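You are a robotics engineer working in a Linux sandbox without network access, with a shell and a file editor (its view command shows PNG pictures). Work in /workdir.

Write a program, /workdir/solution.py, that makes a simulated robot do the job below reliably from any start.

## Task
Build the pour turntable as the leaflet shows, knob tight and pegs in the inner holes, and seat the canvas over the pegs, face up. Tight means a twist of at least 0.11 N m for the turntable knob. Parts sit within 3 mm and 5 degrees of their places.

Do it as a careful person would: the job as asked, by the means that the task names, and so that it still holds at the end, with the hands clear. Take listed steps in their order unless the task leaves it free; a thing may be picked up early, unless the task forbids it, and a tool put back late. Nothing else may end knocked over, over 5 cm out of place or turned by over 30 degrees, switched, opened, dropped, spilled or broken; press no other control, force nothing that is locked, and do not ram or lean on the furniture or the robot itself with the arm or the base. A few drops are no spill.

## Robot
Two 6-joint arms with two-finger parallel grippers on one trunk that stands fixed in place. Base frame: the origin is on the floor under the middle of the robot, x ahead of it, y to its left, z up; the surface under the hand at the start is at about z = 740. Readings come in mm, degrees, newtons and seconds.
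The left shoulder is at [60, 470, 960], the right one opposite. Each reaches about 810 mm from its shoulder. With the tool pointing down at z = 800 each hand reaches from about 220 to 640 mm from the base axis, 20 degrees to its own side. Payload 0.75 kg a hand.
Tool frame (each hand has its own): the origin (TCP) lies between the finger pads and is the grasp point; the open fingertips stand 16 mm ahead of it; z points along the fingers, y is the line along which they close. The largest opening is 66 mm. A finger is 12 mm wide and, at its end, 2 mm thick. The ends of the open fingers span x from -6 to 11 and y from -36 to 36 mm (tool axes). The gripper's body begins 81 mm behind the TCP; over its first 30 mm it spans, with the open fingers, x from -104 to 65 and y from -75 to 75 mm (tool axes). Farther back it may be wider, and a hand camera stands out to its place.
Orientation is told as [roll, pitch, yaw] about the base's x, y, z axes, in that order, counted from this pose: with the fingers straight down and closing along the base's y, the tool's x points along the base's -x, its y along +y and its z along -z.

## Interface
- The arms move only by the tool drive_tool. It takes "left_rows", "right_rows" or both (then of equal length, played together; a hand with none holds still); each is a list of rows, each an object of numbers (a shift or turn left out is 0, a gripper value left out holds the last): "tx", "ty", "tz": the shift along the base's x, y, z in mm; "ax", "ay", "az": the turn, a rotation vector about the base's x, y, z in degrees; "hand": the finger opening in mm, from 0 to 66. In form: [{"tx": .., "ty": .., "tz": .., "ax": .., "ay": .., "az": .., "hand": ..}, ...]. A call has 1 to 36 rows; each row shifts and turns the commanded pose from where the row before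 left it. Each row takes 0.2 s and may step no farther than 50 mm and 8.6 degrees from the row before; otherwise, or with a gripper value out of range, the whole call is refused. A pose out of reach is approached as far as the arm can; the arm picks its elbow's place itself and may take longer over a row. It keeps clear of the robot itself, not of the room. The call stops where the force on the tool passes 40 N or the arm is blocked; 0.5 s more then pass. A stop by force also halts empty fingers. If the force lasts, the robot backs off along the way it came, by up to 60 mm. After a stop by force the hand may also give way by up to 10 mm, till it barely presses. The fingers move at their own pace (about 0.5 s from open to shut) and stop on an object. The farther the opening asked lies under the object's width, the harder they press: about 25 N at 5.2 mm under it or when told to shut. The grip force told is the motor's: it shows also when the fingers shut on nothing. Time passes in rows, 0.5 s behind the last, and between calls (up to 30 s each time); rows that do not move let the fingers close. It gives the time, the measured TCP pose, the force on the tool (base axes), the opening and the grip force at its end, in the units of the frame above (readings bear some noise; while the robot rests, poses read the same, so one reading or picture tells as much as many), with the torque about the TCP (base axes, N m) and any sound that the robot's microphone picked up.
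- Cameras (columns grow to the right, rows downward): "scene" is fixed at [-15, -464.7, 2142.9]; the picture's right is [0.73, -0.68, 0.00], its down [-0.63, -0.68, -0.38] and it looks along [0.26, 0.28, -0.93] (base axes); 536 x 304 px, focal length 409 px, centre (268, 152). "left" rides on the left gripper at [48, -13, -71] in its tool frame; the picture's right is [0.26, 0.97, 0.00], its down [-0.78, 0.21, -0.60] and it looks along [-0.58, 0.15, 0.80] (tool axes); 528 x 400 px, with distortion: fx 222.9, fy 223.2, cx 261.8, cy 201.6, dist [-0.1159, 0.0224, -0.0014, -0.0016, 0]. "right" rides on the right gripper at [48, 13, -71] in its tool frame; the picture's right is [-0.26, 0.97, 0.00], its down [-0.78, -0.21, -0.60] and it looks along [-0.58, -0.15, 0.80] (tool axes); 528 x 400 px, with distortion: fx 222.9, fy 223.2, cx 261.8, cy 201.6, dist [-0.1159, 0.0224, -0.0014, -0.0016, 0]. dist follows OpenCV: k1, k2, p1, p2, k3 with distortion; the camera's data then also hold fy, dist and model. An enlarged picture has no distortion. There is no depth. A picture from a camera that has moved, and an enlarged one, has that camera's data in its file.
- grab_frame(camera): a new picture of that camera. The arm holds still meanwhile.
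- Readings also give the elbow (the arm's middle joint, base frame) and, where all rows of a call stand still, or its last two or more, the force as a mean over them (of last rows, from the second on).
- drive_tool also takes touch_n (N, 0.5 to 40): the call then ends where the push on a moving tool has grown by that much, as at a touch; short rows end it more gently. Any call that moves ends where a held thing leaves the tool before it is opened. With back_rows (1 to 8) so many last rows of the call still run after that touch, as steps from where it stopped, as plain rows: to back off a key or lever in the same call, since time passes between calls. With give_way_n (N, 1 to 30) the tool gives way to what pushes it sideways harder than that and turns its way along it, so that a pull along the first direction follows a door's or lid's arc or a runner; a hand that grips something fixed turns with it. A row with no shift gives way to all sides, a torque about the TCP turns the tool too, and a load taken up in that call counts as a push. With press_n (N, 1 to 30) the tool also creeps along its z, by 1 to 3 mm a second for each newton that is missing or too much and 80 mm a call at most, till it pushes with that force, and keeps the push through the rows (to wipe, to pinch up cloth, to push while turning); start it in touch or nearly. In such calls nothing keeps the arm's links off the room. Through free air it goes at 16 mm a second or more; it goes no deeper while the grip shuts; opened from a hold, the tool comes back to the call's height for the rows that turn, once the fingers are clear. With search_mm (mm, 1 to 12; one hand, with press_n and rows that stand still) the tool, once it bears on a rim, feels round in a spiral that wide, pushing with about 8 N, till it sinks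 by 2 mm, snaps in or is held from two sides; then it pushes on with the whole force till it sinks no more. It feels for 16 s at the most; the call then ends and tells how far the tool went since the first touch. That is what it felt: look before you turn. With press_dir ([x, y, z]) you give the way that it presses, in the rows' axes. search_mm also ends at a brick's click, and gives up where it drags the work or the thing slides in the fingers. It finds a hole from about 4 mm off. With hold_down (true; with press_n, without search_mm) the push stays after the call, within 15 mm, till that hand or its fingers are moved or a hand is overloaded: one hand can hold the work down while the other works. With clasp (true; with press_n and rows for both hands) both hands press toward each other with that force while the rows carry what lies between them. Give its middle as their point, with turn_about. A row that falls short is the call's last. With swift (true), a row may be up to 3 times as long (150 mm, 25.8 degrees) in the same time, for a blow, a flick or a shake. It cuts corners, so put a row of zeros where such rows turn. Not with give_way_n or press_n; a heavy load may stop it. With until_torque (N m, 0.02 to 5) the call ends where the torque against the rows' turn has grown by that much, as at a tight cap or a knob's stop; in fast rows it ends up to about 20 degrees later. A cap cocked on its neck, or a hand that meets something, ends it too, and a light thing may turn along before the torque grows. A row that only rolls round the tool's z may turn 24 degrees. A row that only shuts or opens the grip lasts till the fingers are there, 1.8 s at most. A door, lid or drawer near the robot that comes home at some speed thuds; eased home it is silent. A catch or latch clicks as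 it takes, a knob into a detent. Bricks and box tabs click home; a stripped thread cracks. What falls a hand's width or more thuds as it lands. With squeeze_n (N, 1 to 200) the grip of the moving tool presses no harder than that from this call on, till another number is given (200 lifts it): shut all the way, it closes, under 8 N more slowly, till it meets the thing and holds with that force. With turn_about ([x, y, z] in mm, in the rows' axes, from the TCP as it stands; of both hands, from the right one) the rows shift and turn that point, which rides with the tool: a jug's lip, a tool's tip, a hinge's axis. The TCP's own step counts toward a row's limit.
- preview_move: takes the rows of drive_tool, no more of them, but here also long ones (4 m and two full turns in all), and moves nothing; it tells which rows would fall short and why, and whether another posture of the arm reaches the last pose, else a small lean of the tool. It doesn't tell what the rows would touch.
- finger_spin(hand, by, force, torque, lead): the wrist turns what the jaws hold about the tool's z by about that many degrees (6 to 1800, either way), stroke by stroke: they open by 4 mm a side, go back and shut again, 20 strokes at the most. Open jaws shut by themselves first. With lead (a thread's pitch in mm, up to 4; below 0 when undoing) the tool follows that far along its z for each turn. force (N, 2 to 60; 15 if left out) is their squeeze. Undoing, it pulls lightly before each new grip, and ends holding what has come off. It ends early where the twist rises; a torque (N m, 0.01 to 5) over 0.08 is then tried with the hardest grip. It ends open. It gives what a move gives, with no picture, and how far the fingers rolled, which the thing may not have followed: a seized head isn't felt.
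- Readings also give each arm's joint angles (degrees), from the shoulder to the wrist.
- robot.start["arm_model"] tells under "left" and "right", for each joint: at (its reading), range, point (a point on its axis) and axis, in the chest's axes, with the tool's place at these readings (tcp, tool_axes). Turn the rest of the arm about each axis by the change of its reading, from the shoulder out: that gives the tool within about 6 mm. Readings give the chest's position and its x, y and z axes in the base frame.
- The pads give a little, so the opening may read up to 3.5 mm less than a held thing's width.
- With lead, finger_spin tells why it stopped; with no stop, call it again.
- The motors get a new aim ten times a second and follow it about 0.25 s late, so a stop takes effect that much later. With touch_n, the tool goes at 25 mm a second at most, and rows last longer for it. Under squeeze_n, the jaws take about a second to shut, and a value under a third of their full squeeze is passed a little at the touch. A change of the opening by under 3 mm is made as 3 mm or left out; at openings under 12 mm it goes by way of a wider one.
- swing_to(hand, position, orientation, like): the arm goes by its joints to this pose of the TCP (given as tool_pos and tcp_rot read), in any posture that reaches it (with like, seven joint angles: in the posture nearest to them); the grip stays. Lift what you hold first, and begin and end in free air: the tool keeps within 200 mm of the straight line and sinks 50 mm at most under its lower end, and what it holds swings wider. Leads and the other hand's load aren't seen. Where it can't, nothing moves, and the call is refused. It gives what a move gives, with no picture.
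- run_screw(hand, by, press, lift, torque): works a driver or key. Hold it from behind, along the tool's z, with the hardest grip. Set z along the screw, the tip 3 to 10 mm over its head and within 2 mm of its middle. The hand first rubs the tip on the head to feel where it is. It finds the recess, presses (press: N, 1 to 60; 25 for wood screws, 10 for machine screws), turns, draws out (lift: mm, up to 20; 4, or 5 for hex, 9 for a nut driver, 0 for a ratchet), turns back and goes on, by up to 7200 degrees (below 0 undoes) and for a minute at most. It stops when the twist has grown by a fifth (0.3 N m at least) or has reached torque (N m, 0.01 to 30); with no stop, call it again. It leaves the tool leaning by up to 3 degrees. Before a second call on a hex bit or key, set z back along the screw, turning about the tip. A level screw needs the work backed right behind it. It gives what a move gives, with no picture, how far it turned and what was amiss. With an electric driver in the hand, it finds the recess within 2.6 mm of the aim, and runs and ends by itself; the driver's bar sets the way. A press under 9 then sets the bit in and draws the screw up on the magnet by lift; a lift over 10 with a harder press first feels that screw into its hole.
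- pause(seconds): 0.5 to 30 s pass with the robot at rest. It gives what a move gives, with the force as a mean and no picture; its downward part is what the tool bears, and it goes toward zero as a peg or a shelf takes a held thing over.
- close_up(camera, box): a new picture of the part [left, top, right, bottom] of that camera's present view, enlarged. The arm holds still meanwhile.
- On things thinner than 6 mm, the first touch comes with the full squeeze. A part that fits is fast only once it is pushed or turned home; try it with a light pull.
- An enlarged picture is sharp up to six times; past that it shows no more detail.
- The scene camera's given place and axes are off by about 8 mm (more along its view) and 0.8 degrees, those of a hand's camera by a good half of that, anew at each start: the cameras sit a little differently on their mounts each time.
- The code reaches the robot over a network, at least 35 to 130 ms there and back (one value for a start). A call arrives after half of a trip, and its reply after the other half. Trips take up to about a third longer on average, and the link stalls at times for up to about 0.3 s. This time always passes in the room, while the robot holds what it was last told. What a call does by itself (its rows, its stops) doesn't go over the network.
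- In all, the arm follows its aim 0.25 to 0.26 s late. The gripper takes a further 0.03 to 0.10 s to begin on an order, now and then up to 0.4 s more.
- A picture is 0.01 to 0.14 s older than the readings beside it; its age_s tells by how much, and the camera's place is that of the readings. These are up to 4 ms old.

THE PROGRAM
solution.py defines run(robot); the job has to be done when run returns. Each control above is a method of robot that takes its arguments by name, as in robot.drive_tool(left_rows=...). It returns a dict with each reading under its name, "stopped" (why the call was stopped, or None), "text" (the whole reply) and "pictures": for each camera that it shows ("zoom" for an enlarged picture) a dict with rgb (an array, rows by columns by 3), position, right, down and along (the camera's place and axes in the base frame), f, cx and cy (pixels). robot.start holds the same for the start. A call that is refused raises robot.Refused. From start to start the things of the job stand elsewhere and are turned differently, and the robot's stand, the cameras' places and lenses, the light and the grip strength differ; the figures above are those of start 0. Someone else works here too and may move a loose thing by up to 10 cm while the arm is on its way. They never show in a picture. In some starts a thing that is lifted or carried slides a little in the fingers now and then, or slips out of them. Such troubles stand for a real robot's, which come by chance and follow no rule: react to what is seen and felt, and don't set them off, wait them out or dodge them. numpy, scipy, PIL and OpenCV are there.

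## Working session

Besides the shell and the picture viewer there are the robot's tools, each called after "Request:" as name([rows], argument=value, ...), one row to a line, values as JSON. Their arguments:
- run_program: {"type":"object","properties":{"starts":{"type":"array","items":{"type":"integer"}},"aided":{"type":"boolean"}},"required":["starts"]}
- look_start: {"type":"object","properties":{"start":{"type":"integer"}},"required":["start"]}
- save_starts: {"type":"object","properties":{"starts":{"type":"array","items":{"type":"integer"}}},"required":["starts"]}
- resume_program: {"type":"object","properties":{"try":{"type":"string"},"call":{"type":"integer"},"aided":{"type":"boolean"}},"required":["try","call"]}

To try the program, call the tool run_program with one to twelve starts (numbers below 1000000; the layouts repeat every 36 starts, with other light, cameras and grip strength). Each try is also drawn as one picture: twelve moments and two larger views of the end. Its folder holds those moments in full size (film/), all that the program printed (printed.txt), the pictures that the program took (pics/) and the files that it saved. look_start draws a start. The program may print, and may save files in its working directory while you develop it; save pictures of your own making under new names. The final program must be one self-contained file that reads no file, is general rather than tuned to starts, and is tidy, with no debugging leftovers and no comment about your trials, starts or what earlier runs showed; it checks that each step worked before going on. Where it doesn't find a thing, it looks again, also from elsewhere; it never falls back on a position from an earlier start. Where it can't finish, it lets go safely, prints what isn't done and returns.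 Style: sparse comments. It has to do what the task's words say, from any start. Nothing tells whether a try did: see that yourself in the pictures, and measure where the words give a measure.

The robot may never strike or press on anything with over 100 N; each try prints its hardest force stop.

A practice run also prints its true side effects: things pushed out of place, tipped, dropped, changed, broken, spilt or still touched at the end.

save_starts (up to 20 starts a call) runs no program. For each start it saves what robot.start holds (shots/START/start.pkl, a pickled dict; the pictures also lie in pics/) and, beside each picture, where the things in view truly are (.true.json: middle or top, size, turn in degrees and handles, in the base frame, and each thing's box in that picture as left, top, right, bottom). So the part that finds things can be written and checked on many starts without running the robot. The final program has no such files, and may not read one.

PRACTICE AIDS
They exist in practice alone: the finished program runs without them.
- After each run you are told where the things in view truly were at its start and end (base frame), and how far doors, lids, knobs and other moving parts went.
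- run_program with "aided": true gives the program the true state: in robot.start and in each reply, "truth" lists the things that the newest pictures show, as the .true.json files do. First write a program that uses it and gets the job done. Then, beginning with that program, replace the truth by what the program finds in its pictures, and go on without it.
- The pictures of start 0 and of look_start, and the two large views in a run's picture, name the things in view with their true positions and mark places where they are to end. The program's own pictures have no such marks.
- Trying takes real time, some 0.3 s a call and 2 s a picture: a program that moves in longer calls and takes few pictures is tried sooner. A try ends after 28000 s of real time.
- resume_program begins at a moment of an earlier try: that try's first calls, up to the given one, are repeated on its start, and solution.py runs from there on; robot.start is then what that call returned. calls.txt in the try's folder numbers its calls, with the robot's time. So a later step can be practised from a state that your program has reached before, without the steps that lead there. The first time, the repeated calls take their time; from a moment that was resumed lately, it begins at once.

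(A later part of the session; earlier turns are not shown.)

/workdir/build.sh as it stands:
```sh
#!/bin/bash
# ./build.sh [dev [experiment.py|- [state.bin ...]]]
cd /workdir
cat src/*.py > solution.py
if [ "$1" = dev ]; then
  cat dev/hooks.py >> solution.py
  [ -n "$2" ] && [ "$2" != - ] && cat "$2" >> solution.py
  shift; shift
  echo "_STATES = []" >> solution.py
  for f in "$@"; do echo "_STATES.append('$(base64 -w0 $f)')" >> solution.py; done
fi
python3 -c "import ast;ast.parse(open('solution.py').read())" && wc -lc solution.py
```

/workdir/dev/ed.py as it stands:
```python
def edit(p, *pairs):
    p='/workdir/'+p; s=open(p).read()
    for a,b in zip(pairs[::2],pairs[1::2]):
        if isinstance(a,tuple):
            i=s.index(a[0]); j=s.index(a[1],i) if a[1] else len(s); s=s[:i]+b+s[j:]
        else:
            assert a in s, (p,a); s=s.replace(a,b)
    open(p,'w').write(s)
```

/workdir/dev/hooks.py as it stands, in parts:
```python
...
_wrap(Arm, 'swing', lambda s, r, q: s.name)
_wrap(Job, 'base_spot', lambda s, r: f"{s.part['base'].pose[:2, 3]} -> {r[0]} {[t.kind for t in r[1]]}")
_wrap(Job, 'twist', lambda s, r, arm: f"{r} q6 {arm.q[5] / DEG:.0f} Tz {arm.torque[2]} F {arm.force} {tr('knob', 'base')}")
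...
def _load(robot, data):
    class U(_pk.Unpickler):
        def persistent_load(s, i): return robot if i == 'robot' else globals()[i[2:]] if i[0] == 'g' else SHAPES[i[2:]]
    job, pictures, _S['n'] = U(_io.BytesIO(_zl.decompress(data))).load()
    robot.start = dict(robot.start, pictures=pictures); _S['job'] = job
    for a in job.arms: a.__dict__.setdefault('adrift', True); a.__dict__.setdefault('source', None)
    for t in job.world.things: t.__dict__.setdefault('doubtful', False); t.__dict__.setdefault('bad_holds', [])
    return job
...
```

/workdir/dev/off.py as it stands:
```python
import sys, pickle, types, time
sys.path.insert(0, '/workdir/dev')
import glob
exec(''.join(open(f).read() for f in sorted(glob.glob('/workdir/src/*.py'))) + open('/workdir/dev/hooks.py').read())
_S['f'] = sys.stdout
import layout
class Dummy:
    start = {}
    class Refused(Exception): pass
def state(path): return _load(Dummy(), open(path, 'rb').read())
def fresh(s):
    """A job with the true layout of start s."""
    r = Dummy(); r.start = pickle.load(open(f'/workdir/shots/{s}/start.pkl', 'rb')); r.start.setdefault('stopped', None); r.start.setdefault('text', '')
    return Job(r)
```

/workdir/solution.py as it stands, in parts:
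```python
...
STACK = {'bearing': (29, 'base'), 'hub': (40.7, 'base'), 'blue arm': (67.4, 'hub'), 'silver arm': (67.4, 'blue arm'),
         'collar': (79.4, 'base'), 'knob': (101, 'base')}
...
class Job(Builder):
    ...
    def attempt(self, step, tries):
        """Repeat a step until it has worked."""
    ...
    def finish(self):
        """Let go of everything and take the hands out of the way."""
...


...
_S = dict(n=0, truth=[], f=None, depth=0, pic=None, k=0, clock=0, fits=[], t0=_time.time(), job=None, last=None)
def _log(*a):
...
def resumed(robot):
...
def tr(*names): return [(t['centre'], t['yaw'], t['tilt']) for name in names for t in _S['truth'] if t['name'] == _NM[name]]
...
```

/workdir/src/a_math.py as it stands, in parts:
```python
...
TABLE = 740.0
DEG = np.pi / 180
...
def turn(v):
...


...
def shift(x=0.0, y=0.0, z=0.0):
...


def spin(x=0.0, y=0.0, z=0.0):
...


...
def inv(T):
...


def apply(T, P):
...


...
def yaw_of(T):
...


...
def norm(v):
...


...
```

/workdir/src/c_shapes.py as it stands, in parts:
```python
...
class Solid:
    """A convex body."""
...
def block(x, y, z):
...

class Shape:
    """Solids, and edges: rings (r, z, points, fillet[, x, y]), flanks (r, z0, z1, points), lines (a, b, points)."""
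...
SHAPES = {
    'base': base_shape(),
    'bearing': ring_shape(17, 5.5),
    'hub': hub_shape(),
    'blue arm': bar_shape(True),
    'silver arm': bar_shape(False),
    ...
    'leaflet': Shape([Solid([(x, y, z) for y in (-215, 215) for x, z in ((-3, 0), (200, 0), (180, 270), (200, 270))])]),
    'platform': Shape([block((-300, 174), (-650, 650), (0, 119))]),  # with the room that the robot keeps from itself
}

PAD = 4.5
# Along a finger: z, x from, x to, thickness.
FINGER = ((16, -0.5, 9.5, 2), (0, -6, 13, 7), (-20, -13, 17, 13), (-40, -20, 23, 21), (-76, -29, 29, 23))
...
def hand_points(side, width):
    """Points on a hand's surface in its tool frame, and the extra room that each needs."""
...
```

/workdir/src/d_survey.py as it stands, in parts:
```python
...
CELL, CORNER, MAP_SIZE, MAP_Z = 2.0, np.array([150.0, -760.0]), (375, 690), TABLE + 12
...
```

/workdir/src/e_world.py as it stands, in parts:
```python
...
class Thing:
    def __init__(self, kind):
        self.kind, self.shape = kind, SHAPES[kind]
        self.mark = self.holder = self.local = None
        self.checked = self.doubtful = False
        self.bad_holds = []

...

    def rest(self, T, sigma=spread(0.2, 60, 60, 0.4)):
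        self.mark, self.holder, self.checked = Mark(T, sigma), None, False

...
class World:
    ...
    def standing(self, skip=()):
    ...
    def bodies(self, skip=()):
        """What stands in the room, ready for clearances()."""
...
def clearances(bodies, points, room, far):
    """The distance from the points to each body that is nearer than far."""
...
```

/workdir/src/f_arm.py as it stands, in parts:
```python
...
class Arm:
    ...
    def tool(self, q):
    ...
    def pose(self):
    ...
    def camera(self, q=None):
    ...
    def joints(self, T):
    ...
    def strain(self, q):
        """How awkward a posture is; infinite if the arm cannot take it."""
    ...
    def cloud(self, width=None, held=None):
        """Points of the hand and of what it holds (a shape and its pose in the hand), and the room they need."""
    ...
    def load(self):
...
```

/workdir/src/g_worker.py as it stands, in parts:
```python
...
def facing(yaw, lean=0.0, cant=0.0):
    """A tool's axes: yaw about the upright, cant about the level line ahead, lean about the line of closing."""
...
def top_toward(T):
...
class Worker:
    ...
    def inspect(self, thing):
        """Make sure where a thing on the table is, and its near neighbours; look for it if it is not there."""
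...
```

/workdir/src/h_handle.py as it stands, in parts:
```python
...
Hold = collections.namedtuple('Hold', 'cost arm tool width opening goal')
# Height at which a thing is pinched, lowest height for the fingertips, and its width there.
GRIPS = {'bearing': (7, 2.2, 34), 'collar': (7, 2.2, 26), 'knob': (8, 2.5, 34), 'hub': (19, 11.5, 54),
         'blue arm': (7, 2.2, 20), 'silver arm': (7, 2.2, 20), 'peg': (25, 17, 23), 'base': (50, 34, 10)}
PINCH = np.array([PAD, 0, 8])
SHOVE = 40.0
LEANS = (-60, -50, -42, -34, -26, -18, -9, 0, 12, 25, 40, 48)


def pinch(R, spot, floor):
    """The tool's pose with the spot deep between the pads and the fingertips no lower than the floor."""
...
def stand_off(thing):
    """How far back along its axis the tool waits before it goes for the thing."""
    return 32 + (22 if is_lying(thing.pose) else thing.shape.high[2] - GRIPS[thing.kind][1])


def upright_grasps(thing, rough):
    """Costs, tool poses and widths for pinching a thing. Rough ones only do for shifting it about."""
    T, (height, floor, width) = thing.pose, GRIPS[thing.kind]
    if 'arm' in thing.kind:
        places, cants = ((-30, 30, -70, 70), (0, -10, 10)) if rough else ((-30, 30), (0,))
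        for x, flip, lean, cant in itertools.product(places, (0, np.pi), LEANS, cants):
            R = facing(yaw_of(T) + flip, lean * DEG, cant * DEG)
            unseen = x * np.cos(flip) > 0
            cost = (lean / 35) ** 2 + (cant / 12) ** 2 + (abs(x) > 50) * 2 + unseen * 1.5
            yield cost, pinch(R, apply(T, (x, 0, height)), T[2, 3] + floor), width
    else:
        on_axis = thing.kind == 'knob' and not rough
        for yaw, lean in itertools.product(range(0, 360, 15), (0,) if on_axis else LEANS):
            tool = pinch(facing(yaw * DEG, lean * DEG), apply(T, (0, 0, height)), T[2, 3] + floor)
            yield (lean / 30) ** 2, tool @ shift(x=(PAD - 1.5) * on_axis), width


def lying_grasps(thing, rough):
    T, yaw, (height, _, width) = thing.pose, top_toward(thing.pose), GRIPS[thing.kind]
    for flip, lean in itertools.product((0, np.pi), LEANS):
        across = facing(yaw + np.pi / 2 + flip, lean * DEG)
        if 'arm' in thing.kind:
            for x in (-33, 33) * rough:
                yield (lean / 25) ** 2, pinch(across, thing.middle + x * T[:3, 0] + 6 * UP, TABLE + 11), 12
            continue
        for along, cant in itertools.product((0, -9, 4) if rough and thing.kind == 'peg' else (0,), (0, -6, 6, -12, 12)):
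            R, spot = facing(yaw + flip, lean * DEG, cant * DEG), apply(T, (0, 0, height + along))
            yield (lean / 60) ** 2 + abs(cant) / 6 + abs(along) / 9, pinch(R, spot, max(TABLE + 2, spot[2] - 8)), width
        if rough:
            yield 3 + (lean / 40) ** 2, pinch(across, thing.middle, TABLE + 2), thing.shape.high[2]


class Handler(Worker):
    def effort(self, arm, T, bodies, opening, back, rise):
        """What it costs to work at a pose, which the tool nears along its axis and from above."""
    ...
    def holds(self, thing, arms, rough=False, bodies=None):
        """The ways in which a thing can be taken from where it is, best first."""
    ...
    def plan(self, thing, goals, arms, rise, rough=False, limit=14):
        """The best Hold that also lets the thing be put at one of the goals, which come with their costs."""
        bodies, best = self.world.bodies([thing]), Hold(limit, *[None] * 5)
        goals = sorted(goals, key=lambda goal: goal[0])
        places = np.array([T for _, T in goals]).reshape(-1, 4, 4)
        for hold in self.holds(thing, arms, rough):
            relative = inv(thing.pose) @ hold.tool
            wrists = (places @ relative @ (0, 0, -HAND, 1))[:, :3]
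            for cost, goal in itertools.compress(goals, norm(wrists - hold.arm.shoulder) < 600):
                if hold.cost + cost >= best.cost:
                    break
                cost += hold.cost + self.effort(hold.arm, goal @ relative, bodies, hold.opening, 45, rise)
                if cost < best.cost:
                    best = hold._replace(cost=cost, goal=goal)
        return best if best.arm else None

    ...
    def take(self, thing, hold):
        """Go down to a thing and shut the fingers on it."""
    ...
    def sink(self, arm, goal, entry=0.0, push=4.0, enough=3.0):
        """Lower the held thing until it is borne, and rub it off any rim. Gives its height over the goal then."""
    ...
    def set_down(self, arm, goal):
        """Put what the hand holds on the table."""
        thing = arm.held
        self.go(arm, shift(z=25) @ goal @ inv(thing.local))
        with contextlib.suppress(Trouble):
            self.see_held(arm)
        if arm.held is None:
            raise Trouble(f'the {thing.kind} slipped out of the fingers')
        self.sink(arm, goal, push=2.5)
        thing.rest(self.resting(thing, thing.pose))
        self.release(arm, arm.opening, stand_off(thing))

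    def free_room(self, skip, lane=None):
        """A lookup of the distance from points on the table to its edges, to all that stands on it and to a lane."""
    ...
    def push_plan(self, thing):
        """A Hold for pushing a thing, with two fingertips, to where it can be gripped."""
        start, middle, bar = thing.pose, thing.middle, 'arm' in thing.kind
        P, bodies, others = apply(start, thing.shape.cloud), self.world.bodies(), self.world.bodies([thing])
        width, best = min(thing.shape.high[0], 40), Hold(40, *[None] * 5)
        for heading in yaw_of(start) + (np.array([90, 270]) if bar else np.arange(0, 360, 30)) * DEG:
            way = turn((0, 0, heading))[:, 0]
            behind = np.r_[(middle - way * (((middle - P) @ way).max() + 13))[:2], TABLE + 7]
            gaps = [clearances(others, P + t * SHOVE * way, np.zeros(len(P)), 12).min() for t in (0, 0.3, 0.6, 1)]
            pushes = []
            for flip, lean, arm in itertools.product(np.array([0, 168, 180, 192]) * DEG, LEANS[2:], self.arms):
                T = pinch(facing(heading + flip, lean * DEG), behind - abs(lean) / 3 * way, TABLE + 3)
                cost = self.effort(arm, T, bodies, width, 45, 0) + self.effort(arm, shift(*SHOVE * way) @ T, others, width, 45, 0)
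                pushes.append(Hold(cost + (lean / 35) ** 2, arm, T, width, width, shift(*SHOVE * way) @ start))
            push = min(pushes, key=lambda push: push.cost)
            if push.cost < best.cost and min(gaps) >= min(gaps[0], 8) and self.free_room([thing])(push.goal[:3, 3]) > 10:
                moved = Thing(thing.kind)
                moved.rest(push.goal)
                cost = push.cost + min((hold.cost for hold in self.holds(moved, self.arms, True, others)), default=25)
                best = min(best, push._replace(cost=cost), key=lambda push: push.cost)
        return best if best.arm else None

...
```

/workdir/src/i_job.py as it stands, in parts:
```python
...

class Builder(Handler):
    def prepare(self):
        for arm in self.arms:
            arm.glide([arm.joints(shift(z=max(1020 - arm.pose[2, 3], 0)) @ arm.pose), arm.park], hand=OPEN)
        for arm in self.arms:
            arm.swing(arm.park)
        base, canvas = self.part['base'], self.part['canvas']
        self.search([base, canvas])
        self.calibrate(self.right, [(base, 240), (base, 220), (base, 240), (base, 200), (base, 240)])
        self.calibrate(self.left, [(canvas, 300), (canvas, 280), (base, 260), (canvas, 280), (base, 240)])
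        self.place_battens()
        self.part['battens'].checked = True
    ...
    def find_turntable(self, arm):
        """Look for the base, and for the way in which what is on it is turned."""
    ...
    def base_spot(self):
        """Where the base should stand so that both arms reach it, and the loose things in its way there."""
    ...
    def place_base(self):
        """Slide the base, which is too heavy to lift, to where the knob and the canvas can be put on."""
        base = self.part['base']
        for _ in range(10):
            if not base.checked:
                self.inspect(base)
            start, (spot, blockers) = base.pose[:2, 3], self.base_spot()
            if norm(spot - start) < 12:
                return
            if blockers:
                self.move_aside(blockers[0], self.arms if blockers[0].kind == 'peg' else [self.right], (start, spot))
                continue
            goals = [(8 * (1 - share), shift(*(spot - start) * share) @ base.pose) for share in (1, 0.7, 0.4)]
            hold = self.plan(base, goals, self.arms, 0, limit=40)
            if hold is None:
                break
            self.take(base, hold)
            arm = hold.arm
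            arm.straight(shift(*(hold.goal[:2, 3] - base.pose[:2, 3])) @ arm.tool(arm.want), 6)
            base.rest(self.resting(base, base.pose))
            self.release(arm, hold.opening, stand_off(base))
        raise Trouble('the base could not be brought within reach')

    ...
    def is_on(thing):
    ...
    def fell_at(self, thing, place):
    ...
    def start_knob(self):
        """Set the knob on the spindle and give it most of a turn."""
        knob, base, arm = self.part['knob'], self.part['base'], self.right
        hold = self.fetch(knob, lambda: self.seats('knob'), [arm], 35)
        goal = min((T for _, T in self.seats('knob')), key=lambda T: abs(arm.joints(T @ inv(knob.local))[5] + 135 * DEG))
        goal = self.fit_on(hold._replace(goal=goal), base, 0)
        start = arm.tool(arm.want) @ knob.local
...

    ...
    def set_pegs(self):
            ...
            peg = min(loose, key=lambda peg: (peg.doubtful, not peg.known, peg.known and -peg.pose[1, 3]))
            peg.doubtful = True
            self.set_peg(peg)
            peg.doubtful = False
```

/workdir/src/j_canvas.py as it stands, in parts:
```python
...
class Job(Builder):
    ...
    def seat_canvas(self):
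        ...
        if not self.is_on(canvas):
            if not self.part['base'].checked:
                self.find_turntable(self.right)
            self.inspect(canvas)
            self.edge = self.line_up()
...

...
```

```bash
cd /workdir && python3 - <<'E'
exec(open('/workdir/dev/ed.py').read())
edit('src/h_handle.py',
"""            behind = np.r_[(middle - way * (((middle - P) @ way).max() + 13))[:2], TABLE + 7]
""", """            behind = np.r_[(middle - way * ((middle - P) @ way).max())[:2], TABLE + 7]
""",
"""            for flip, lean, arm in itertools.product(np.array([0, 168, 180, 192]) * DEG, LEANS[2:], self.arms):
                T = pinch(facing(heading + flip, lean * DEG), behind - abs(lean) / 3 * way, TABLE + 3)
""", """            for flip, lean, back, arm in itertools.product((0, 168, 180, 192), LEANS[2:], (10, 14, 19, 26), self.arms):
                T = pinch(facing(heading + flip * DEG, lean * DEG), behind - back * way, TABLE + 3)
""",
"pushes.append(Hold(cost + (lean / 35) ** 2, arm,", "pushes.append(Hold(cost + (lean / 35) ** 2 + (back / 20) ** 2, arm,",
"        self.sink(arm, goal, push=2.5)\n", "        self.sink(arm, goal, push=2.5, enough=np.inf)\n")
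E
cat > /tmp/t1.py <<'E'
exec(open('/workdir/dev/off.py').read())
job = state('/workdir/runs/037_start8/state_0215.bin')
bar = job.part['blue arm']; T0 = bar.pose.copy()
for dx in (0, -3, -6, -9, -12):
    bar.rest(shift(x=dx) @ T0); t = time.time(); h = job.push_plan(bar)
    print(bar.pose[:2, 3], h and (round(h.cost, 1), h.arm.name, h.tool[:3, 3], h.tool[:3, 2], h.tool[:3, 0], h.arm.joints(h.tool) / DEG), round(time.time() - t, 1))
E
python3 /tmp/t1.py
```

```text
[ 212.9 -389.3] None 0.5
[ 209.9 -389.3] None 0.5
[ 206.9 -389.3] None 0.5
[ 203.9 -389.3] None 0.4
[ 200.9 -389.3] None 0.4
```

```bash
cd /workdir && cat > /tmp/t1.py <<'E'
exec(open('/workdir/dev/off.py').read())
job = state('/workdir/runs/037_start8/state_0215.bin')
bar = job.part['blue arm']; arm = job.right
print(bar.pose[:3, 3], yaw_of(bar.pose) / DEG, [(t.kind, t.pose[:3, 3]) for t in job.world.standing()])
P = apply(bar.pose, bar.shape.cloud); middle = bar.middle
for heading in yaw_of(bar.pose) + np.array([90, 270]) * DEG:
    way = turn((0, 0, heading))[:, 0]
    if way[0] < 0: continue
    behind = np.r_[(middle - way * ((middle - P) @ way).max())[:2], TABLE + 7]
    for flip, lean in itertools.product((0, 168, 192), LEANS[2:]):
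        if lean * np.cos(flip * DEG) <= 0: continue
        o = []
        for back in (10, 14, 19, 26):
            T = pinch(facing(heading + flip * DEG, lean * DEG), behind - back * way, TABLE + 3)
            pts, room = arm.cloud(40); Q = apply(T, pts)
            g = {k: clearances([b for b in job.world.bodies() if b[2] is SHAPES[k]], Q, room, 15).min() for k in ('platform', 'blue arm')}
            o.append([round(v, 1) for v in g.values()] + [round((Q[:, 2] - room).min() - TABLE, 1)])
        print(flip, lean, arm.joints(T) / DEG, round(arm.strain(arm.joints(T)), 1), np.array(o).tolist())
E
python3 /tmp/t1.py
```

```text
[ 212.9 -389.3  740. ] 84.0 [('base', array([444.1, -56.5, 740. ])), ('bearing', array([444.1, -56.5, 769. ])), ('hub', array([444.1, -56.5, 780.7])), ('blue arm', array([ 212.9, -389.3,  740. ])), ('silver arm', array([ 470.5, -510.6,  740. ])), ('collar', array([327.9, -69.9, 740. ])), ('knob', array([ 267. , -175.8,  740. ])), ('canvas', array([414.5, 258. , 784.9])), ('battens', array([414.2, 258. , 740. ])), ('rack', array([235.5, 262.8, 740. ])), ('leaflet', array([643.8,   1.2, 740. ])), ('platform', array([  0.,   0., 740.])), ('peg', array([364.8, 119.2, 740. ])), ('peg', array([236.2, 239.9, 740. ])), ('peg', array([237.8, 291. , 740. ])), ('peg', array([258.4, 418.7, 740. ]))]
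0 12 [ 26.    9.9 155.8  14.7  23.9  14.4] 0.3 [[-29.4, 1.0, 3.0], [-31.1, 3.8, 3.0], [-31.1, 7.2, 3.0], [-33.2, 11.8, 3.0]]
0 25 [ 19.8  17.3 147.5  16.6  37.8   7. ] 0.0 [[-8.7, -0.6, 3.0], [-12.7, 2.3, 3.0], [-17.6, 4.6, 3.0], [-22.6, 9.0, 3.0]]
0 40 [ 15.5  27.3 137.7  16.5  52.7   3.3] 0.0 [[12.3, -3.0, 3.0], [8.3, 0.7, 3.0], [3.3, 0.7, 3.0], [-3.6, 4.6, 3.0]]
0 48 [ 13.9  33.1 132.5  16.3  60.1   2.2] 0.0 [[12.7, -3.3, -7.3], [8.7, -2.0, -7.3], [3.7, -1.2, -7.3], [-3.2, 0.8, -7.3]]
168 -42 [   9.6   26.4  140.4   22.2   52.5 -175.9] inf [[8.1, -2.5, 2.9], [4.1, -2.5, 2.9], [-0.9, 1.6, 2.9], [-7.8, 2.6, 2.9]]
168 -34 [  12.4   20.9  145.4   22.7   44.8 -173.8] inf [[7.5, -1.8, 3.0], [3.5, -1.2, 3.0], [-1.4, 2.5, 3.0], [-8.4, 3.9, 3.0]]
168 -26 [  16.    15.7  150.3   23.    36.9 -170.8] inf [[-2.0, -1.5, 3.0], [-6.0, -0.2, 3.0], [-10.9, 3.3, 3.0], [-17.9, 5.5, 3.0]]
168 -18 [  20.8   11.2  154.9   22.5   28.7 -166. ] inf [[-15.3, -1.3, 3.0], [-18.8, 0.7, 3.0], [-18.8, 4.3, 3.0], [-18.8, 7.2, 3.0]]
168 -9 [  27.9    7.1  159.8   18.8   18.9 -155.8] 1.6 [[-21.7, -1.1, 3.0], [-21.7, 1.5, 3.0], [-23.8, 5.4, 3.0], [-30.7, 9.3, 3.0]]
192 -42 [  21.4   27.6  136.    11.8   56.4 -178.3] inf [[12.4, -2.5, 2.9], [8.4, -2.5, 2.9], [3.4, 1.6, 2.9], [-3.5, 2.6, 2.9]]
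192 -34 [  22.9   22.1  141.5   11.9   48.4 -177.2] inf [[11.8, -1.8, 3.0], [7.8, -1.2, 3.0], [2.9, 2.5, 3.0], [-4.1, 3.9, 3.0]]
192 -26 [  24.8   16.9  146.9   12.    40.1 -175.6] inf [[10.2, -1.5, 3.0], [6.2, -0.2, 3.0], [2.4, 3.3, 3.0], [-4.5, 5.5, 3.0]]
192 -18 [  27.3   12.1  152.4   11.7   31.4 -173.1] inf [[-0.2, -1.3, 3.0], [-4.2, 0.7, 3.0], [-9.2, 4.3, 3.0], [-16.1, 7.2, 3.0]]
192 -9 [  31.3    7.7  158.5   10.    20.9 -167.8] inf [[-15.5, -1.1, 3.0], [-19.5, 1.5, 3.0], [-21.7, 5.4, 3.0], [-22.8, 9.3, 3.0]]
```

```bash
cd /workdir && python3 - <<'E'
exec(open('/workdir/dev/ed.py').read())
edit('src/c_shapes.py', "(-650, 650), (0, 119))", "(-650, 650), (30, 119))")
edit('src/h_handle.py', "(10, 14, 19, 26)", "(11, 16, 21, 26)", "behind - back * way, TABLE + 3)", "behind - back * way, TABLE + 4)")
E
cat > /tmp/t1.py <<'E'
exec(open('/workdir/dev/off.py').read())
job = state('/workdir/runs/037_start8/state_0215.bin')
bar = job.part['blue arm']; T0 = bar.pose.copy()
for dx in (0, -3, -6, -9, -12):
    bar.rest(shift(x=dx) @ T0); t = time.time(); h = job.push_plan(bar)
    print(bar.pose[:2, 3], h and (round(h.cost, 1), h.arm.name, h.tool[:3, 3], h.tool[:3, 2], h.tool[:3, 0], h.arm.joints(h.tool) / DEG), round(time.time() - t, 1))
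E
python3 /tmp/t1.py
```

```text
[ 212.9 -389.3] None 0.5
[ 209.9 -389.3] None 0.5
[ 206.9 -389.3] None 0.5
[ 203.9 -389.3] None 0.5
[ 200.9 -389.3] None 0.5
```

```bash
cd /workdir && cat > /tmp/t2.py <<'E'
exec(open('/workdir/dev/off.py').read())
job = state('/workdir/runs/037_start8/state_0215.bin')
bar = job.part['blue arm']; arm = job.right
P = apply(bar.pose, bar.shape.cloud); middle = bar.middle
bodies, others = job.world.bodies(), job.world.bodies([bar])
for heading in yaw_of(bar.pose) + np.array([90, 270]) * DEG:
    way = turn((0, 0, heading))[:, 0]
    if way[0] < 0: continue
    behind = np.r_[(middle - way * ((middle - P) @ way).max())[:2], TABLE + 7]
    print([clearances(others, P + t * SHOVE * way, np.zeros(len(P)), 12).min() for t in (0, 0.3, 0.6, 1)], job.free_room([bar])(bar.pose[:3, 3] + 40 * way))
    for flip, lean in ((0, 25), (0, 32), (0, 40)):
        o = []
        for back in (11, 16, 21, 26):
            T = pinch(facing(heading + flip * DEG, lean * DEG), behind - back * way, TABLE + 4)
            pts, room = arm.cloud(40); Q = apply(T, pts)
            g = {k: clearances([b for b in job.world.bodies() if b[2] is SHAPES[k]], Q, room, 15).min() for k in ('platform', 'blue arm')}
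            o.append([round(v, 1) for v in g.values()] + [round(job.effort(arm, T, bodies, 40, 45, 0), 1), round(job.effort(arm, shift(*40 * way) @ T, others, 40, 45, 0), 1)])
        print(flip, lean, np.array(o).tolist())
    for d in (40, 55, 70):
        moved = Thing('blue arm'); moved.rest(shift(*d * way) @ bar.pose); print(d, [round(h.cost, 1) for h in job.holds(moved, job.arms, True, others)][:3])
E
python3 /tmp/t2.py
```

```text
[np.int64(12), np.int64(12), np.int64(12), np.int64(12)] 76.0
0 25 [[-9.2, 0.4, inf, 0.0], [-14.2, 3.8, inf, 0.0], [-19.2, 5.6, inf, 0.0], [-21.6, 8.6, inf, 0.0]]
0 32 [[2.5, -1.2, inf, 0.0], [-2.5, 3.3, inf, 0.0], [-7.5, 3.4, inf, 0.0], [-12.4, 7.4, inf, 0.0]]
0 40 [[15.0, -2.2, inf, 0.0], [11.1, 0.7, inf, 0.0], [6.1, 1.4, inf, 0.0], [1.2, 4.7, inf, 0.0]]
40 [np.float64(0.9), np.float64(1.0), np.float64(1.0)]
55 [np.float64(0.5), np.float64(0.7), np.float64(0.8)]
70 [np.float64(0.2), np.float64(0.5), np.float64(0.6)]
```

```bash
cd /workdir && cat > /tmp/t3.py <<'E'
exec(open('/workdir/dev/off.py').read())
from scipy.optimize import least_squares
D = [(y, l, z, x) for y, l, z, x, _ in pickle.load(open('/workdir/runs/039_start8/probe.pkl', 'rb'))]
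D += [(90, 0, 745, 252), (90, 0, 775, 226), (90, 0, 805, 213), (0, -20, 745, 269), (0, -20, 775, 223), (0, -20, 805, 213), (0, -35, 775, 284), (0, -35, 805, 243), (180, 20, 745, 333), (180, 20, 775, 318), (180, 20, 805, 303)]
pts, room = hand_points(-1, 40)
def limit(p, y, l, z, sel):
    front, lo, hi, m = p
    R = facing(y * DEG, l * DEG); P = ((pts - (PAD, 0, 16)) @ R.T + (0, 0, z))[sel]
    dz = np.maximum(np.maximum(lo - P[:, 2], P[:, 2] - hi), 0)
    need = np.where(dz < m, front + np.sqrt(np.maximum(m * m - dz * dz, 0)), front - 5 * (dz - m)) - P[:, 0]
    return need.max()
for name, sel in (('all', np.ones(len(pts), bool)), ('nocam', pts[:, 0] < 39)):
    r = least_squares(lambda p: [limit(p, y, l, z, sel) - x for y, l, z, x in D], (160, 790, 830, 18), loss='soft_l1', diff_step=1e-3)
    print(name, r.x, np.round(r.fun).astype(int).tolist())
# physical edge: scene picture + hand picture
d = pickle.load(open('/workdir/runs/037_start8/ov/0247_bluearm.pkl', 'rb'))
C = shift(220, -387, 740) @ spin(z=84 * DEG) @ inv(d['pose'])
if C[0, 3] > 600 or 1:
    for flip in (0, 180):
        C = shift(220, -387, 740) @ spin(z=(84 + flip) * DEG) @ inv(d['pose']); print(C[:3, 3])
cv2.imwrite('/tmp/h.png', np.clip((d['rgb'][..., ::-1] / 255.) ** 0.5 * 255, 0, 255).astype(np.uint8)); print(d['rgb'].shape, d['f'], d['centre'])
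E
python3 /tmp/t3.py
```

```text
all [159.7 788.1 829.2  19.3] [-5, -1, 1, 3, 6, -2, 1, 4, 29, 0, 1, 3, 36, 1, 2, 2, 9, 0, -2, 1, -4, -2, -1, 2, -3, -4, -2, 1, 12, -4, -5, -7, -1, -6, -4, 4, 40, -9, 7, 30, -4, 0, -93]
nocam [140.9 781.  838.7  36.7] [1, 0, -1, 4, 0, 0, 0, 5, 0, 0, -1, 3, -1, 0, 1, 2, -26, 0, 0, 2, -4, -2, -2, 3, 5, -4, -3, 2, 63, 2, 0, -2, 1, 11, 0, -26, 9, -1, -20, -1, 0, 4, -2]
[ 288.8 -313.8  945.6]
[ 151.2 -460.2  945.6]
(399, 528, 3) [307.5 307.5] [246.9 168. ]
```

View /tmp/h.png

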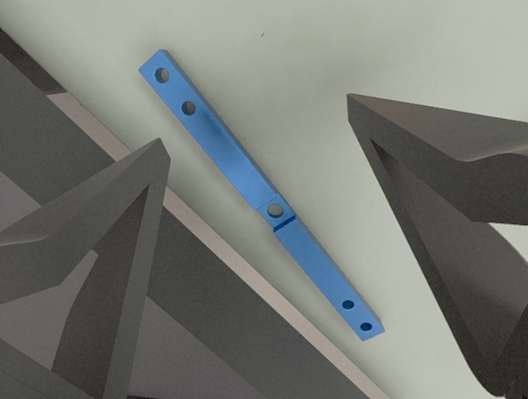

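```bash
cd /workdir && cat > /tmp/t4.py <<'E'
exec(open('/workdir/dev/off.py').read())
d = pickle.load(open('/workdir/runs/037_start8/ov/0247_bluearm.pkl', 'rb'))
C = shift(220, -387, 740) @ spin(z=84 * DEG) @ inv(d['pose'])
for name, uv in (('top', [(0, 172), (147, 296), (268, 399)]), ('bottom', [(0, 52), (110, 158), (365, 399)]), ('table', [(0, 27), (150, 175), (390, 399)])):
    for u in uv:
        r = C[:3, :3] @ np.r_[(np.array(u) - d['centre']) / d['f'], 1]
        print(name, [(z, round(C[0, 3] + r[0] / r[2] * (z - C[2, 3]))) for z in (740, 780, 800, 820, 840, 860)])
job = state('/workdir/runs/037_start8/state_0215.bin')
tt = job.table_top
print([CORNER[0] + CELL * np.argmax(tt[:, int((y - CORNER[1]) / CELL)]) for y in (-500, -300, 0, 300)], job.scene.camera()[:3, 3])
E
python3 /tmp/t4.py
```

```text
top [(740, 81), (780, 122), (800, 142), (820, 162), (840, 182), (860, 202)]
top [(740, 81), (780, 121), (800, 142), (820, 162), (840, 182), (860, 202)]
top [(740, 80), (780, 120), (800, 141), (820, 161), (840, 181), (860, 202)]
bottom [(740, 159), (780, 184), (800, 197), (820, 210), (840, 222), (860, 235)]
bottom [(740, 156), (780, 182), (800, 195), (820, 208), (840, 221), (860, 234)]
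bottom [(740, 151), (780, 178), (800, 191), (820, 205), (840, 218), (860, 232)]
table [(740, 173), (780, 196), (800, 207), (820, 218), (840, 229), (860, 241)]
table [(740, 169), (780, 192), (800, 204), (820, 215), (840, 227), (860, 239)]
table [(740, 169), (780, 192), (800, 204), (820, 215), (840, 227), (860, 239)]
[np.float64(168.0), np.float64(172.0), np.float64(178.0), np.float64(182.0)] [  98.3  -54.2 1923.2]
```

```bash
cd /workdir && python3 - <<'E'
exec(open('/workdir/dev/ed.py').read())
edit('src/c_shapes.py', """    'platform': Shape([block((-300, 174), (-650, 650), (30, 119))]),  # with the room that the robot keeps from itself
""", """    # The robot's platform, with the room that the robot keeps from itself.
    'platform': Shape([Solid([(x, y, z) for y in (-650, 650)
                              for x, z in ((-300, 0), (155, 0), (174, 30), (174, 99), (152, 119), (-300, 119))])]),
""")
edit('src/h_handle.py', "(11, 16, 21, 26)", "range(11, 27, 3)", "LEANS[2:], range(11", "range(-40, 41, 8), range(11")
E
python3 /tmp/t1.py
```

```text
[ 212.9 -389.3] (np.float64(9.7), 'right', array([ 193.1, -387.2,  755.6]), array([-0.6,  0.1, -0.8]), array([-0.8,  0.1,  0.6]), array([ 15.2,  27.5, 137.1,  16.2,  53.1,   3.4])) 1.5
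[ 209.9 -389.3] (np.float64(11.0), 'right', array([ 190.1, -387.2,  755.6]), array([-0.6,  0.1, -0.8]), array([-0.8,  0.1,  0.6]), array([ 15.4,  27.3, 137.7,  16.5,  52.7,   3.3])) 1.5
[ 206.9 -389.3] None 0.8
[ 203.9 -389.3] None 0.9
[ 200.9 -389.3] None 1.2
```

```bash
cd /workdir && python3 - <<'E'
exec(open('/workdir/dev/ed.py').read())
edit('src/c_shapes.py', """PAD = 4.5
""", """# Height at which a thing is pinched, lowest height for the fingertips, and its width there.
GRIPS = {'bearing': (7, 2.2, 34), 'collar': (7, 2.2, 26), 'knob': (8, 2.5, 34), 'hub': (19, 11.5, 54),
         'blue arm': (7, 2.2, 20), 'silver arm': (7, 2.2, 20), 'peg': (25, 17, 23), 'base': (50, 34, 10)}
# The same for the base once that part is on it.
HANDLES = {'bearing': (58, 44, 10), 'hub': (86, 76, 10), 'blue arm': (89, 82, 10), 'collar': (86, 82, 26), 'knob': (100, 94, 34)}

PAD = 4.5
""")
edit('src/e_world.py', "self.kind, self.shape = kind, SHAPES[kind]", "self.kind, self.shape, self.grip = kind, SHAPES[kind], GRIPS.get(kind)",
"""    def rest(self, T,""", """    def rides_on(self, other):
        return self.holder is other or isinstance(self.holder, Thing) and self.holder.rides_on(other)

    def rest(self, T,""")
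edit('src/h_handle.py', """# Height at which a thing is pinched, lowest height for the fingertips, and its width there.
GRIPS = {'bearing': (7, 2.2, 34), 'collar': (7, 2.2, 26), 'knob': (8, 2.5, 34), 'hub': (19, 11.5, 54),
         'blue arm': (7, 2.2, 20), 'silver arm': (7, 2.2, 20), 'peg': (25, 17, 23), 'base': (50, 34, 10)}
""", "", "GRIPS[thing.kind][1])", "thing.grip[1])", "thing.pose, GRIPS[thing.kind]\n", "thing.pose, thing.grip\n", "top_toward(thing.pose), GRIPS[thing.kind]", "top_toward(thing.pose), thing.grip",
"        bodies, best = self.world.bodies([thing]), Hold(limit, *[None] * 5)\n",
"        bodies = self.world.bodies([thing] + [other for other in self.world.things if other.rides_on(thing)])\n        best = Hold(limit, *[None] * 5)\n")
edit('src/i_job.py', """class Builder(Handler):
""", """class Builder(Handler):
    station = np.inf

""", """        for _ in range(10):
            if not base.checked:
                self.inspect(base)
            start, (spot, blockers) = base.pose[:2, 3], self.base_spot()
            if norm(spot - start) < 12:
                return
""", """        base.grip = [GRIPS['base'], *(grip for kind, grip in HANDLES.items() if self.is_on(self.part[kind]))][-1]
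        for _ in range(10):
            if not base.checked and self.is_on(self.part['hub']):
                self.find_turntable(self.right)
            elif not base.checked:
                self.inspect(base)
            start, (spot, blockers) = base.pose[:2, 3], self.base_spot()
            if norm(spot - start) < 12:
                self.station = start
            if norm(self.station - start) < 15:
                return
""", """            if hold is None:
                break
            self.take(base, hold)""", """            if hold is None:
                return
            self.take(base, hold)""",
"""        if not base.checked:
            self.find_turntable(arm)
        if self.fell_at(thing""", """        self.place_base()
        if self.fell_at(thing""",
"""        knob, base, arm = self.part['knob'], self.part['base'], self.right
        if self.fell_at(knob""", """        knob, base, arm = self.part['knob'], self.part['base'], self.right
        self.place_base()
        if self.fell_at(knob""",
"""            peg.doubtful = True
""", """            self.place_base()
            peg.doubtful = True
""")
edit('src/j_canvas.py', """            if not self.part['base'].checked:
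                self.find_turntable(self.right)
""", """            self.place_base()
""")
edit('dev/hooks.py', "t.__dict__.setdefault('bad_holds', [])", "t.__dict__.setdefault('bad_holds', []); t.__dict__.setdefault('grip', GRIPS.get(t.kind))",
"""lambda s, r: f"{s.part['base'].pose[:2, 3]} -> {r[0]} {[t.kind for t in r[1]]}")""", """lambda s, r: norm(s.station - s.part['base'].pose[:2, 3]) > 15 and f"{s.part['base'].pose[:2, 3]} -> {r[0]} {[t.kind for t in r[1]]}")""")
E
grep -n "GRIPS" src/*.py; for r in 93 41; do grep -E "attempt|base_spot|TROUBLE" runs/037_start$r/log.txt | cut -c1-110 | head -16; done
```

```text
src/c_shapes.py:153:GRIPS = {'bearing': (7, 2.2, 34), 'collar': (7, 2.2, 26), 'knob': (8, 2.5, 34), 'hub': (19, 11.5, 54),
src/e_world.py:27:        self.kind, self.shape, self.grip = kind, SHAPES[kind], GRIPS.get(kind)
src/i_job.py:121:        base.grip = [GRIPS['base'], *(grip for kind, grip in HANDLES.items() if self.is_on(self.part[kind]))][-1]
   0 attempt prepare t=0 real=0
  42 attempt place_base t=84 real=111
  42  base_spot [563.6 -77.5] -> [ 464. -114.] []
  62  base_spot [ 477.1 -117.1] -> [ 477.1 -117.1] []
  62 attempt lay_ready t=122 real=135
  62 attempt ('bearing',) t=122 real=136
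 206 attempt ('hub',) t=293 real=303
 275 attempt ('blue arm',) t=362 real=371
 334 attempt ('silver arm',) t=422 real=427
 446 attempt ('collar',) t=552 real=583
 509 attempt tighten t=638 real=714
2017  TROUBLE there is no way to bring the knob to its place
   0 attempt prepare t=0 real=0
  46 attempt place_base t=82 real=120
  48  base_spot [452.7  -9.1] -> [408. -66.] []
  67  base_spot [414.1 -54. ] -> [414.1 -54. ] []
  67 attempt lay_ready t=119 real=145
 115 attempt ('bearing',) t=188 real=209
 247 attempt ('hub',) t=332 real=344
 310 attempt ('blue arm',) t=392 real=400
 364 attempt ('silver arm',) t=444 real=451
 419 attempt ('collar',) t=496 real=512
 468 attempt tighten t=554 real=580
2014  TROUBLE there is no way to bring the knob to its place
```

```bash
cd /workdir && cat > dev/x10.py <<'E'
def experiment(robot):
    job = resumed(robot); n0 = _S['n']
    steps = job.steps()
    first = next(k for k, kind in enumerate(STACK) if not job.is_on(job.part[kind])) + 3
    for name, step, tries in steps[first:]:
        job.attempt(step, tries)
        _log('TRUTH', tr('base', 'hub'))
        if n0 == 419 and name == 'tightening the knob':
            spot = job.station + (30, -40); job.station = np.inf
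            job.base_spot = lambda: (spot, [])
            job.place_base(); del job.base_spot
            _log('TRUTH', tr('base', 'hub', 'knob')); break
        if n0 == 310 and name == 'fitting the blue arm': break
    job.finish()
E
./build.sh dev dev/x10.py runs/037_start8/state_0215.bin runs/037_start93/state_0509.bin runs/037_start41/state_0310.bin runs/037_start41/state_0419.bin; python3 -c "
import ast;ast.parse(open('solution.py').read())"; python3 dev/dry.py 8 5 | cut -c1-400
```

```text
  2442 377674 solution.py
8: aside(coll:r0) slide:r1 base[360, -26] R536 L580 bear:r0 hub:r0 push(blue:r8) blue:r4 silv:r4 coll:r6 knob:r0 peg:l1 peg:l4 peg:l4 turn-60 peg:l3 canvas 3 [35s]
5: slide:r0 base[408, -66] R533 L639 aside(knob:r1) bear:r0 hub:r1 blue:r3 silv:r6 coll:r6 knob:r0 peg:l1 peg:l3 peg:l5 turn60 peg:l3 canvas 2 [20s]
```

Request:
resume_program(try="runs/037_start8", call=215, aided=true)

```text
start 8: the program ran to its end; ended at 1165 s after 664 calls; force stops 1, the hardest at 40 N; side effects: none; picture: runs/040_start8/film.png
truly, at the start (base frame, mm): turntable base middle [507.0, -11.0, 790.0], turned -78.0 degrees; thrust bearing middle [412.0, -165.0, 746.0], turned -25.0 degrees; turntable hub middle [323.0, -325.0, 756.0], turned -87.0 degrees; blue turntable arm middle [220.0, -387.0, 746.0], turned -96.0 degrees; silver turntable arm middle [479.0, -507.0, 746.0], turned 159.0 degrees; brass collar middle [329.0, -69.0, 746.0], turned -90.0 degrees; canvas peg middle [256.0, 412.0, 762.0], turned -47.0 degrees; canvas peg middle [235.0, 285.0, 767.0], turned -90.0 degrees; canvas peg middle [235.0, 235.0, 767.0], turned -90.0 degrees; canvas peg middle [362.0, 118.0, 762.0], turned -161.0 degrees; class canvas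 middle [415.0, 260.0, 793.0], turned -90.0 degrees; turntable knob middle [271.0, -176.0, 747.0], turned -130.0 degrees
truly, at the end (base frame, mm): turntable base middle [433.0, -61.0, 790.0], turned -71.0 degrees; turntable hub middle [433.0, -61.0, 797.0], turned -131.0 degrees; blue turntable arm middle [433.0, -61.0, 813.0], turned 48.0 degrees; silver turntable arm middle [433.0, -61.0, 813.0], turned 139.0 degrees; brass collar middle [433.0, -61.0, 825.0], turned -67.0 degrees; canvas peg middle [494.0, 8.0, 831.0], turned -19.0 degrees; canvas peg middle [371.0, -130.0, 830.0], turned -28.0 degrees; canvas peg middle [503.0, -122.0, 830.0], turned 95.0 degrees; class canvas middle [434.0, -61.0, 852.0], turned -86.0 degrees
```

Request:
resume_program(try="runs/037_start41", call=419, aided=true)

```text
start 41: the program crashed; ended at 1019 s after 368 calls; force stops 0; side effects: none; picture: runs/041_start41/film.png
truly, at the start (base frame, mm): turntable base middle [450.0, -9.0, 790.0], turned 76.0 degrees; thrust bearing middle [371.0, -388.0, 746.0], turned -156.0 degrees; turntable hub middle [649.0, -225.0, 756.0], turned 166.0 degrees; blue turntable arm middle [468.0, -496.0, 746.0], turned -174.0 degrees; silver turntable arm middle [447.0, -228.0, 746.0], turned 32.0 degrees; brass collar middle [296.0, -171.0, 746.0], turned -177.0 degrees; canvas peg middle [304.0, 430.0, 762.0], turned -62.0 degrees; canvas peg middle [379.0, 286.0, 762.0], turned 64.0 degrees; canvas peg middle [335.0, 285.0, 767.0], turned -90.0 degrees; canvas peg middle [384.0, 175.0, 762.0], turned -114.0 degrees; class canvas middle [515.0, 310.0, 793.0], turned -90.0 degrees; turntable knob middle [671.0, -387.0, 747.0], turned 138.0 degrees
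truly, at the end (base frame, mm): turntable base middle [443.0, -112.0, 790.0], turned 101.0 degrees; turntable hub middle [443.0, -112.0, 797.0], turned -136.0 degrees; blue turntable arm middle [444.0, -112.0, 813.0], turned -136.0 degrees; silver turntable arm middle [444.0, -112.0, 813.0], turned 134.0 degrees; canvas peg middle [304.0, 430.0, 762.0], turned -62.0 degrees; canvas peg middle [379.0, 286.0, 762.0], turned 64.0 degrees; canvas peg middle [335.0, 285.0, 767.0], turned -90.0 degrees; canvas peg middle [384.0, 175.0, 762.0], turned -114.0 degrees; class canvas middle [515.0, 310.0, 793.0], turned -90.0 degrees; turntable knob middle [443.0, -112.0, 839.0], turned -67.0 degrees; turntable leaflet middle [854.0, -29.0, 873.0], turned -91.0 degrees
Trouble('the base could not be brought within reach')
Traceback (most recent call last):
  File "solution.py", line 2421, in run
    if _S['job']: _save(_S['job'])
                  ~~~~~^^^^^^^^^^^
  File "solution.py", line 2390, in _save
    f = _io.BytesIO(); P(f).dump((job, {k: slim(p) for k, p in job.robot.start['pictures'].items()}, _S['n']))
                       ~~~~~~~~~^^^^^^^^^^^^^^^^^^^^^^^^^^^^^^^^^^^^^^^^^^^^^^^^^^^^^^^^^^^^^^^^^^^^^^^^^^^^^^
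AttributeError: Can't get local object 'experiment.<locals>.<lambda>'
```

```bash
cd /workdir && dev/S 040; dev/S 041; grep -E "TRUTH|base_spot|plan base|push |take" runs/041*/log.txt | cut -c1-200;  grep -A12 -E " push " runs/040*/log.txt | cut -c1-200 | head -30
```

```text
== 040_start8  879 END t=1165 real=973 in calls 897
 237  move_aside blue arm
 276    STOPPED stopped in row 1 (right hand): the force on the tool passed its limit at 40 N (the readings are from after the sto
 356  see r silver arm share 0.76 n 80 d 132 off 0.7 FAILED
 361  see r silver arm share 0.76 n 77 d 133 off 0.3 FAILED
 387  rub True (0.0,0.4,-0.8|8) (-0.7,-1.0,-1.3|1) (-0.6,-0.9,-1.3|4)
 390  rub True (0.3,0.5,-4.9|6)
 605   rub True (0.0,-0.1,0.1|4) (-0.0,-0.1,-0.4|9) (0.0,0.2,-0.3|5) (-1.8,0.4,-2.7|4)
 629    see l peg share 0.41 n 80 d 152 off 11.8 FAILED
 873  seated True [ 0.3 -0.1  0.1  0.9 -0.2 -2.3] [([434.0, -61.0, 851.0], -86.0, 0), ([433.0, -61.0, 790.0], -71.0, 0)]
 877  seated True [ 0.4  0.2 -0.1  0.9 -0.1  1.1] [([434.0, -61.0, 852.0], -86.0, 0), ([433.0, -61.0, 790.0], -71.0, 0)]
== 041_start41  787 CRASH Trouble('the base could not be brought within rea
 787 CRASH Trouble('the base could not be brought within reach') [('run', 2419), ('experiment', 2434), ('place_base', 1802)]
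 419  base_spot [495.9 -62. ] -> [424. -82.] []
 419  plan base right cost 8.1 lean 26 open 28 q [ 49.  42.  73. -23.  44.  45.] -> [424. -82. 740.] q [ 54.  31.  93. -30.  37.  56.]
 433  take width 9.5
 439  base_spot [434.2 -80.3] -> [434.2 -80.3] []
 455  take width 23.2
 489 TRUTH [([431.0, -83.0, 790.0], 92.0, 0), ([431.0, -82.0, 797.0], -145.0, 0)]
 507  take width 32.0
 588 TRUTH [([431.0, -80.0, 790.0], 90.0, 0), ([431.0, -80.0, 797.0], -147.0, 0)]
 588 plan base right cost 1.2 lean 0 open 52 q [48. 45. 61. -4. 73.  2.] -> [ 464. -122.  740.] q [42. 43. 64. -4. 72. -4.]
 602 take width 32.8
 608 plan base right cost 1.2 lean 0 open 52 q [45. 43. 65. -4. 71. -1.] -> [ 464. -122.  740.] q [42. 43. 64. -4. 72. -4.]
 622 take width 33.0
 628 plan base right cost 1.2 lean 0 open 52 q [45. 42. 66. -4. 71. -1.] -> [ 464. -122.  740.] q [42. 43. 64. -4. 72. -4.]
 643 take width 33.0
 649 plan base right cost 1.2 lean 0 open 52 q [45. 42. 66. -4. 71. 14.] -> [ 464. -122.  740.] q [42. 43. 64. -4. 72. 11.]
 663 take width 32.0
 669 plan base right cost 1.2 lean 0 open 52 q [45. 42. 67. -4. 71. 14.] -> [ 464. -122.  740.] q [42. 43. 64. -4. 72. 11.]
 683 take width 32.5
 689 plan base right cost 1.2 lean 0 open 52 q [45. 42. 67. -4. 70. 14.] -> [ 464. -122.  740.] q [42. 43. 64. -4. 72. 11.]
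 703 take width 32.2
 709 plan base right cost 1.2 lean 0 open 52 q [45. 42. 67. -4. 70. 29.] -> [ 464. -122.  740.] q [42. 43. 65. -4. 72. 26.]
 722 take width 32.8
 728 plan base right cost 1.3 lean 0 open 52 q [45. 41. 68. -4. 70. 29.] -> [ 464. -122.  740.] q [42. 43. 65. -4. 72. 26.]
 742 take width 32.8
 748 plan base right cost 1.3 lean 0 open 52 q [45. 41. 68. -4. 70. 44.] -> [ 464. -122.  740.] q [42. 43. 65. -4. 72. 41.]
 763 take width 32.5
 769 plan base right cost 1.3 lean 0 open 52 q [44. 42. 67. -4. 71. 43.] -> [ 464. -122.  740.] q [42. 43. 65. -4. 72. 41.]
 784 take width 32.8
 237   push blue arm 8.6 [ 255.9 -391.5  740.1]
 239    see r blue arm share 0.88 n 198 d 148 off 2.6 err [-5.9 -1.2  1.5] yaw 0.2 tilt 0.1/0
 239    learn blue arm [ 215.7 -387.8  740.2] err [-4.3 -0.8  0.2] yaw 0.2 tilt 0.0/0
 260    creep -> -0.2 n 20 entry: lat 0.2 0.2 0.4 ang 0.1 F0 3.6 after: maxlat 0.4 maxFxy 1.3 maxF 0.0 end F 4.4 3.9 3.7
 276    STOPPED stopped in row 1 (right hand): the force on the tool passed its limit at 40 N (the readings are from after the stop); the commanded pose is now the measured one
 276    creep -> 2.2 n 16 entry: lat 2.0 1.6 2.0 ang 0.9 F0 10.3 after: maxlat 2.0 maxFxy 1.1 maxF 0.0 end F 15.2 16.9 1.2
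 278  inspect blue arm
 281   swing right
 282   see r blue arm share 0.90 n 291 d 225 off 3.3 err [-2.2 -1.6  0. ] yaw -0.5 tilt 0.2/0
 282   learn blue arm [ 258.9 -391.7  740.2] err [-2.1 -1.7  0.2] yaw -0.5 tilt 0.0/0
 282  plan blue arm right cost 4.4 lean 26 open 38 q [ 43.  22. 134. -23.  46. 156.] -> [434. -77. 807.] q [ 43.  28. 101.  18.  26. -37.]
 284  see r blue arm share 0.86 n 241 d 169 off 2.3 err [-2.7  0.4 -0.9] yaw -0.6 tilt 0.3/0
 284  learn blue arm [ 258.2 -389.5  739.8] err [-2.8  0.5 -0.2] yaw -0.6 tilt 0.1/0
```

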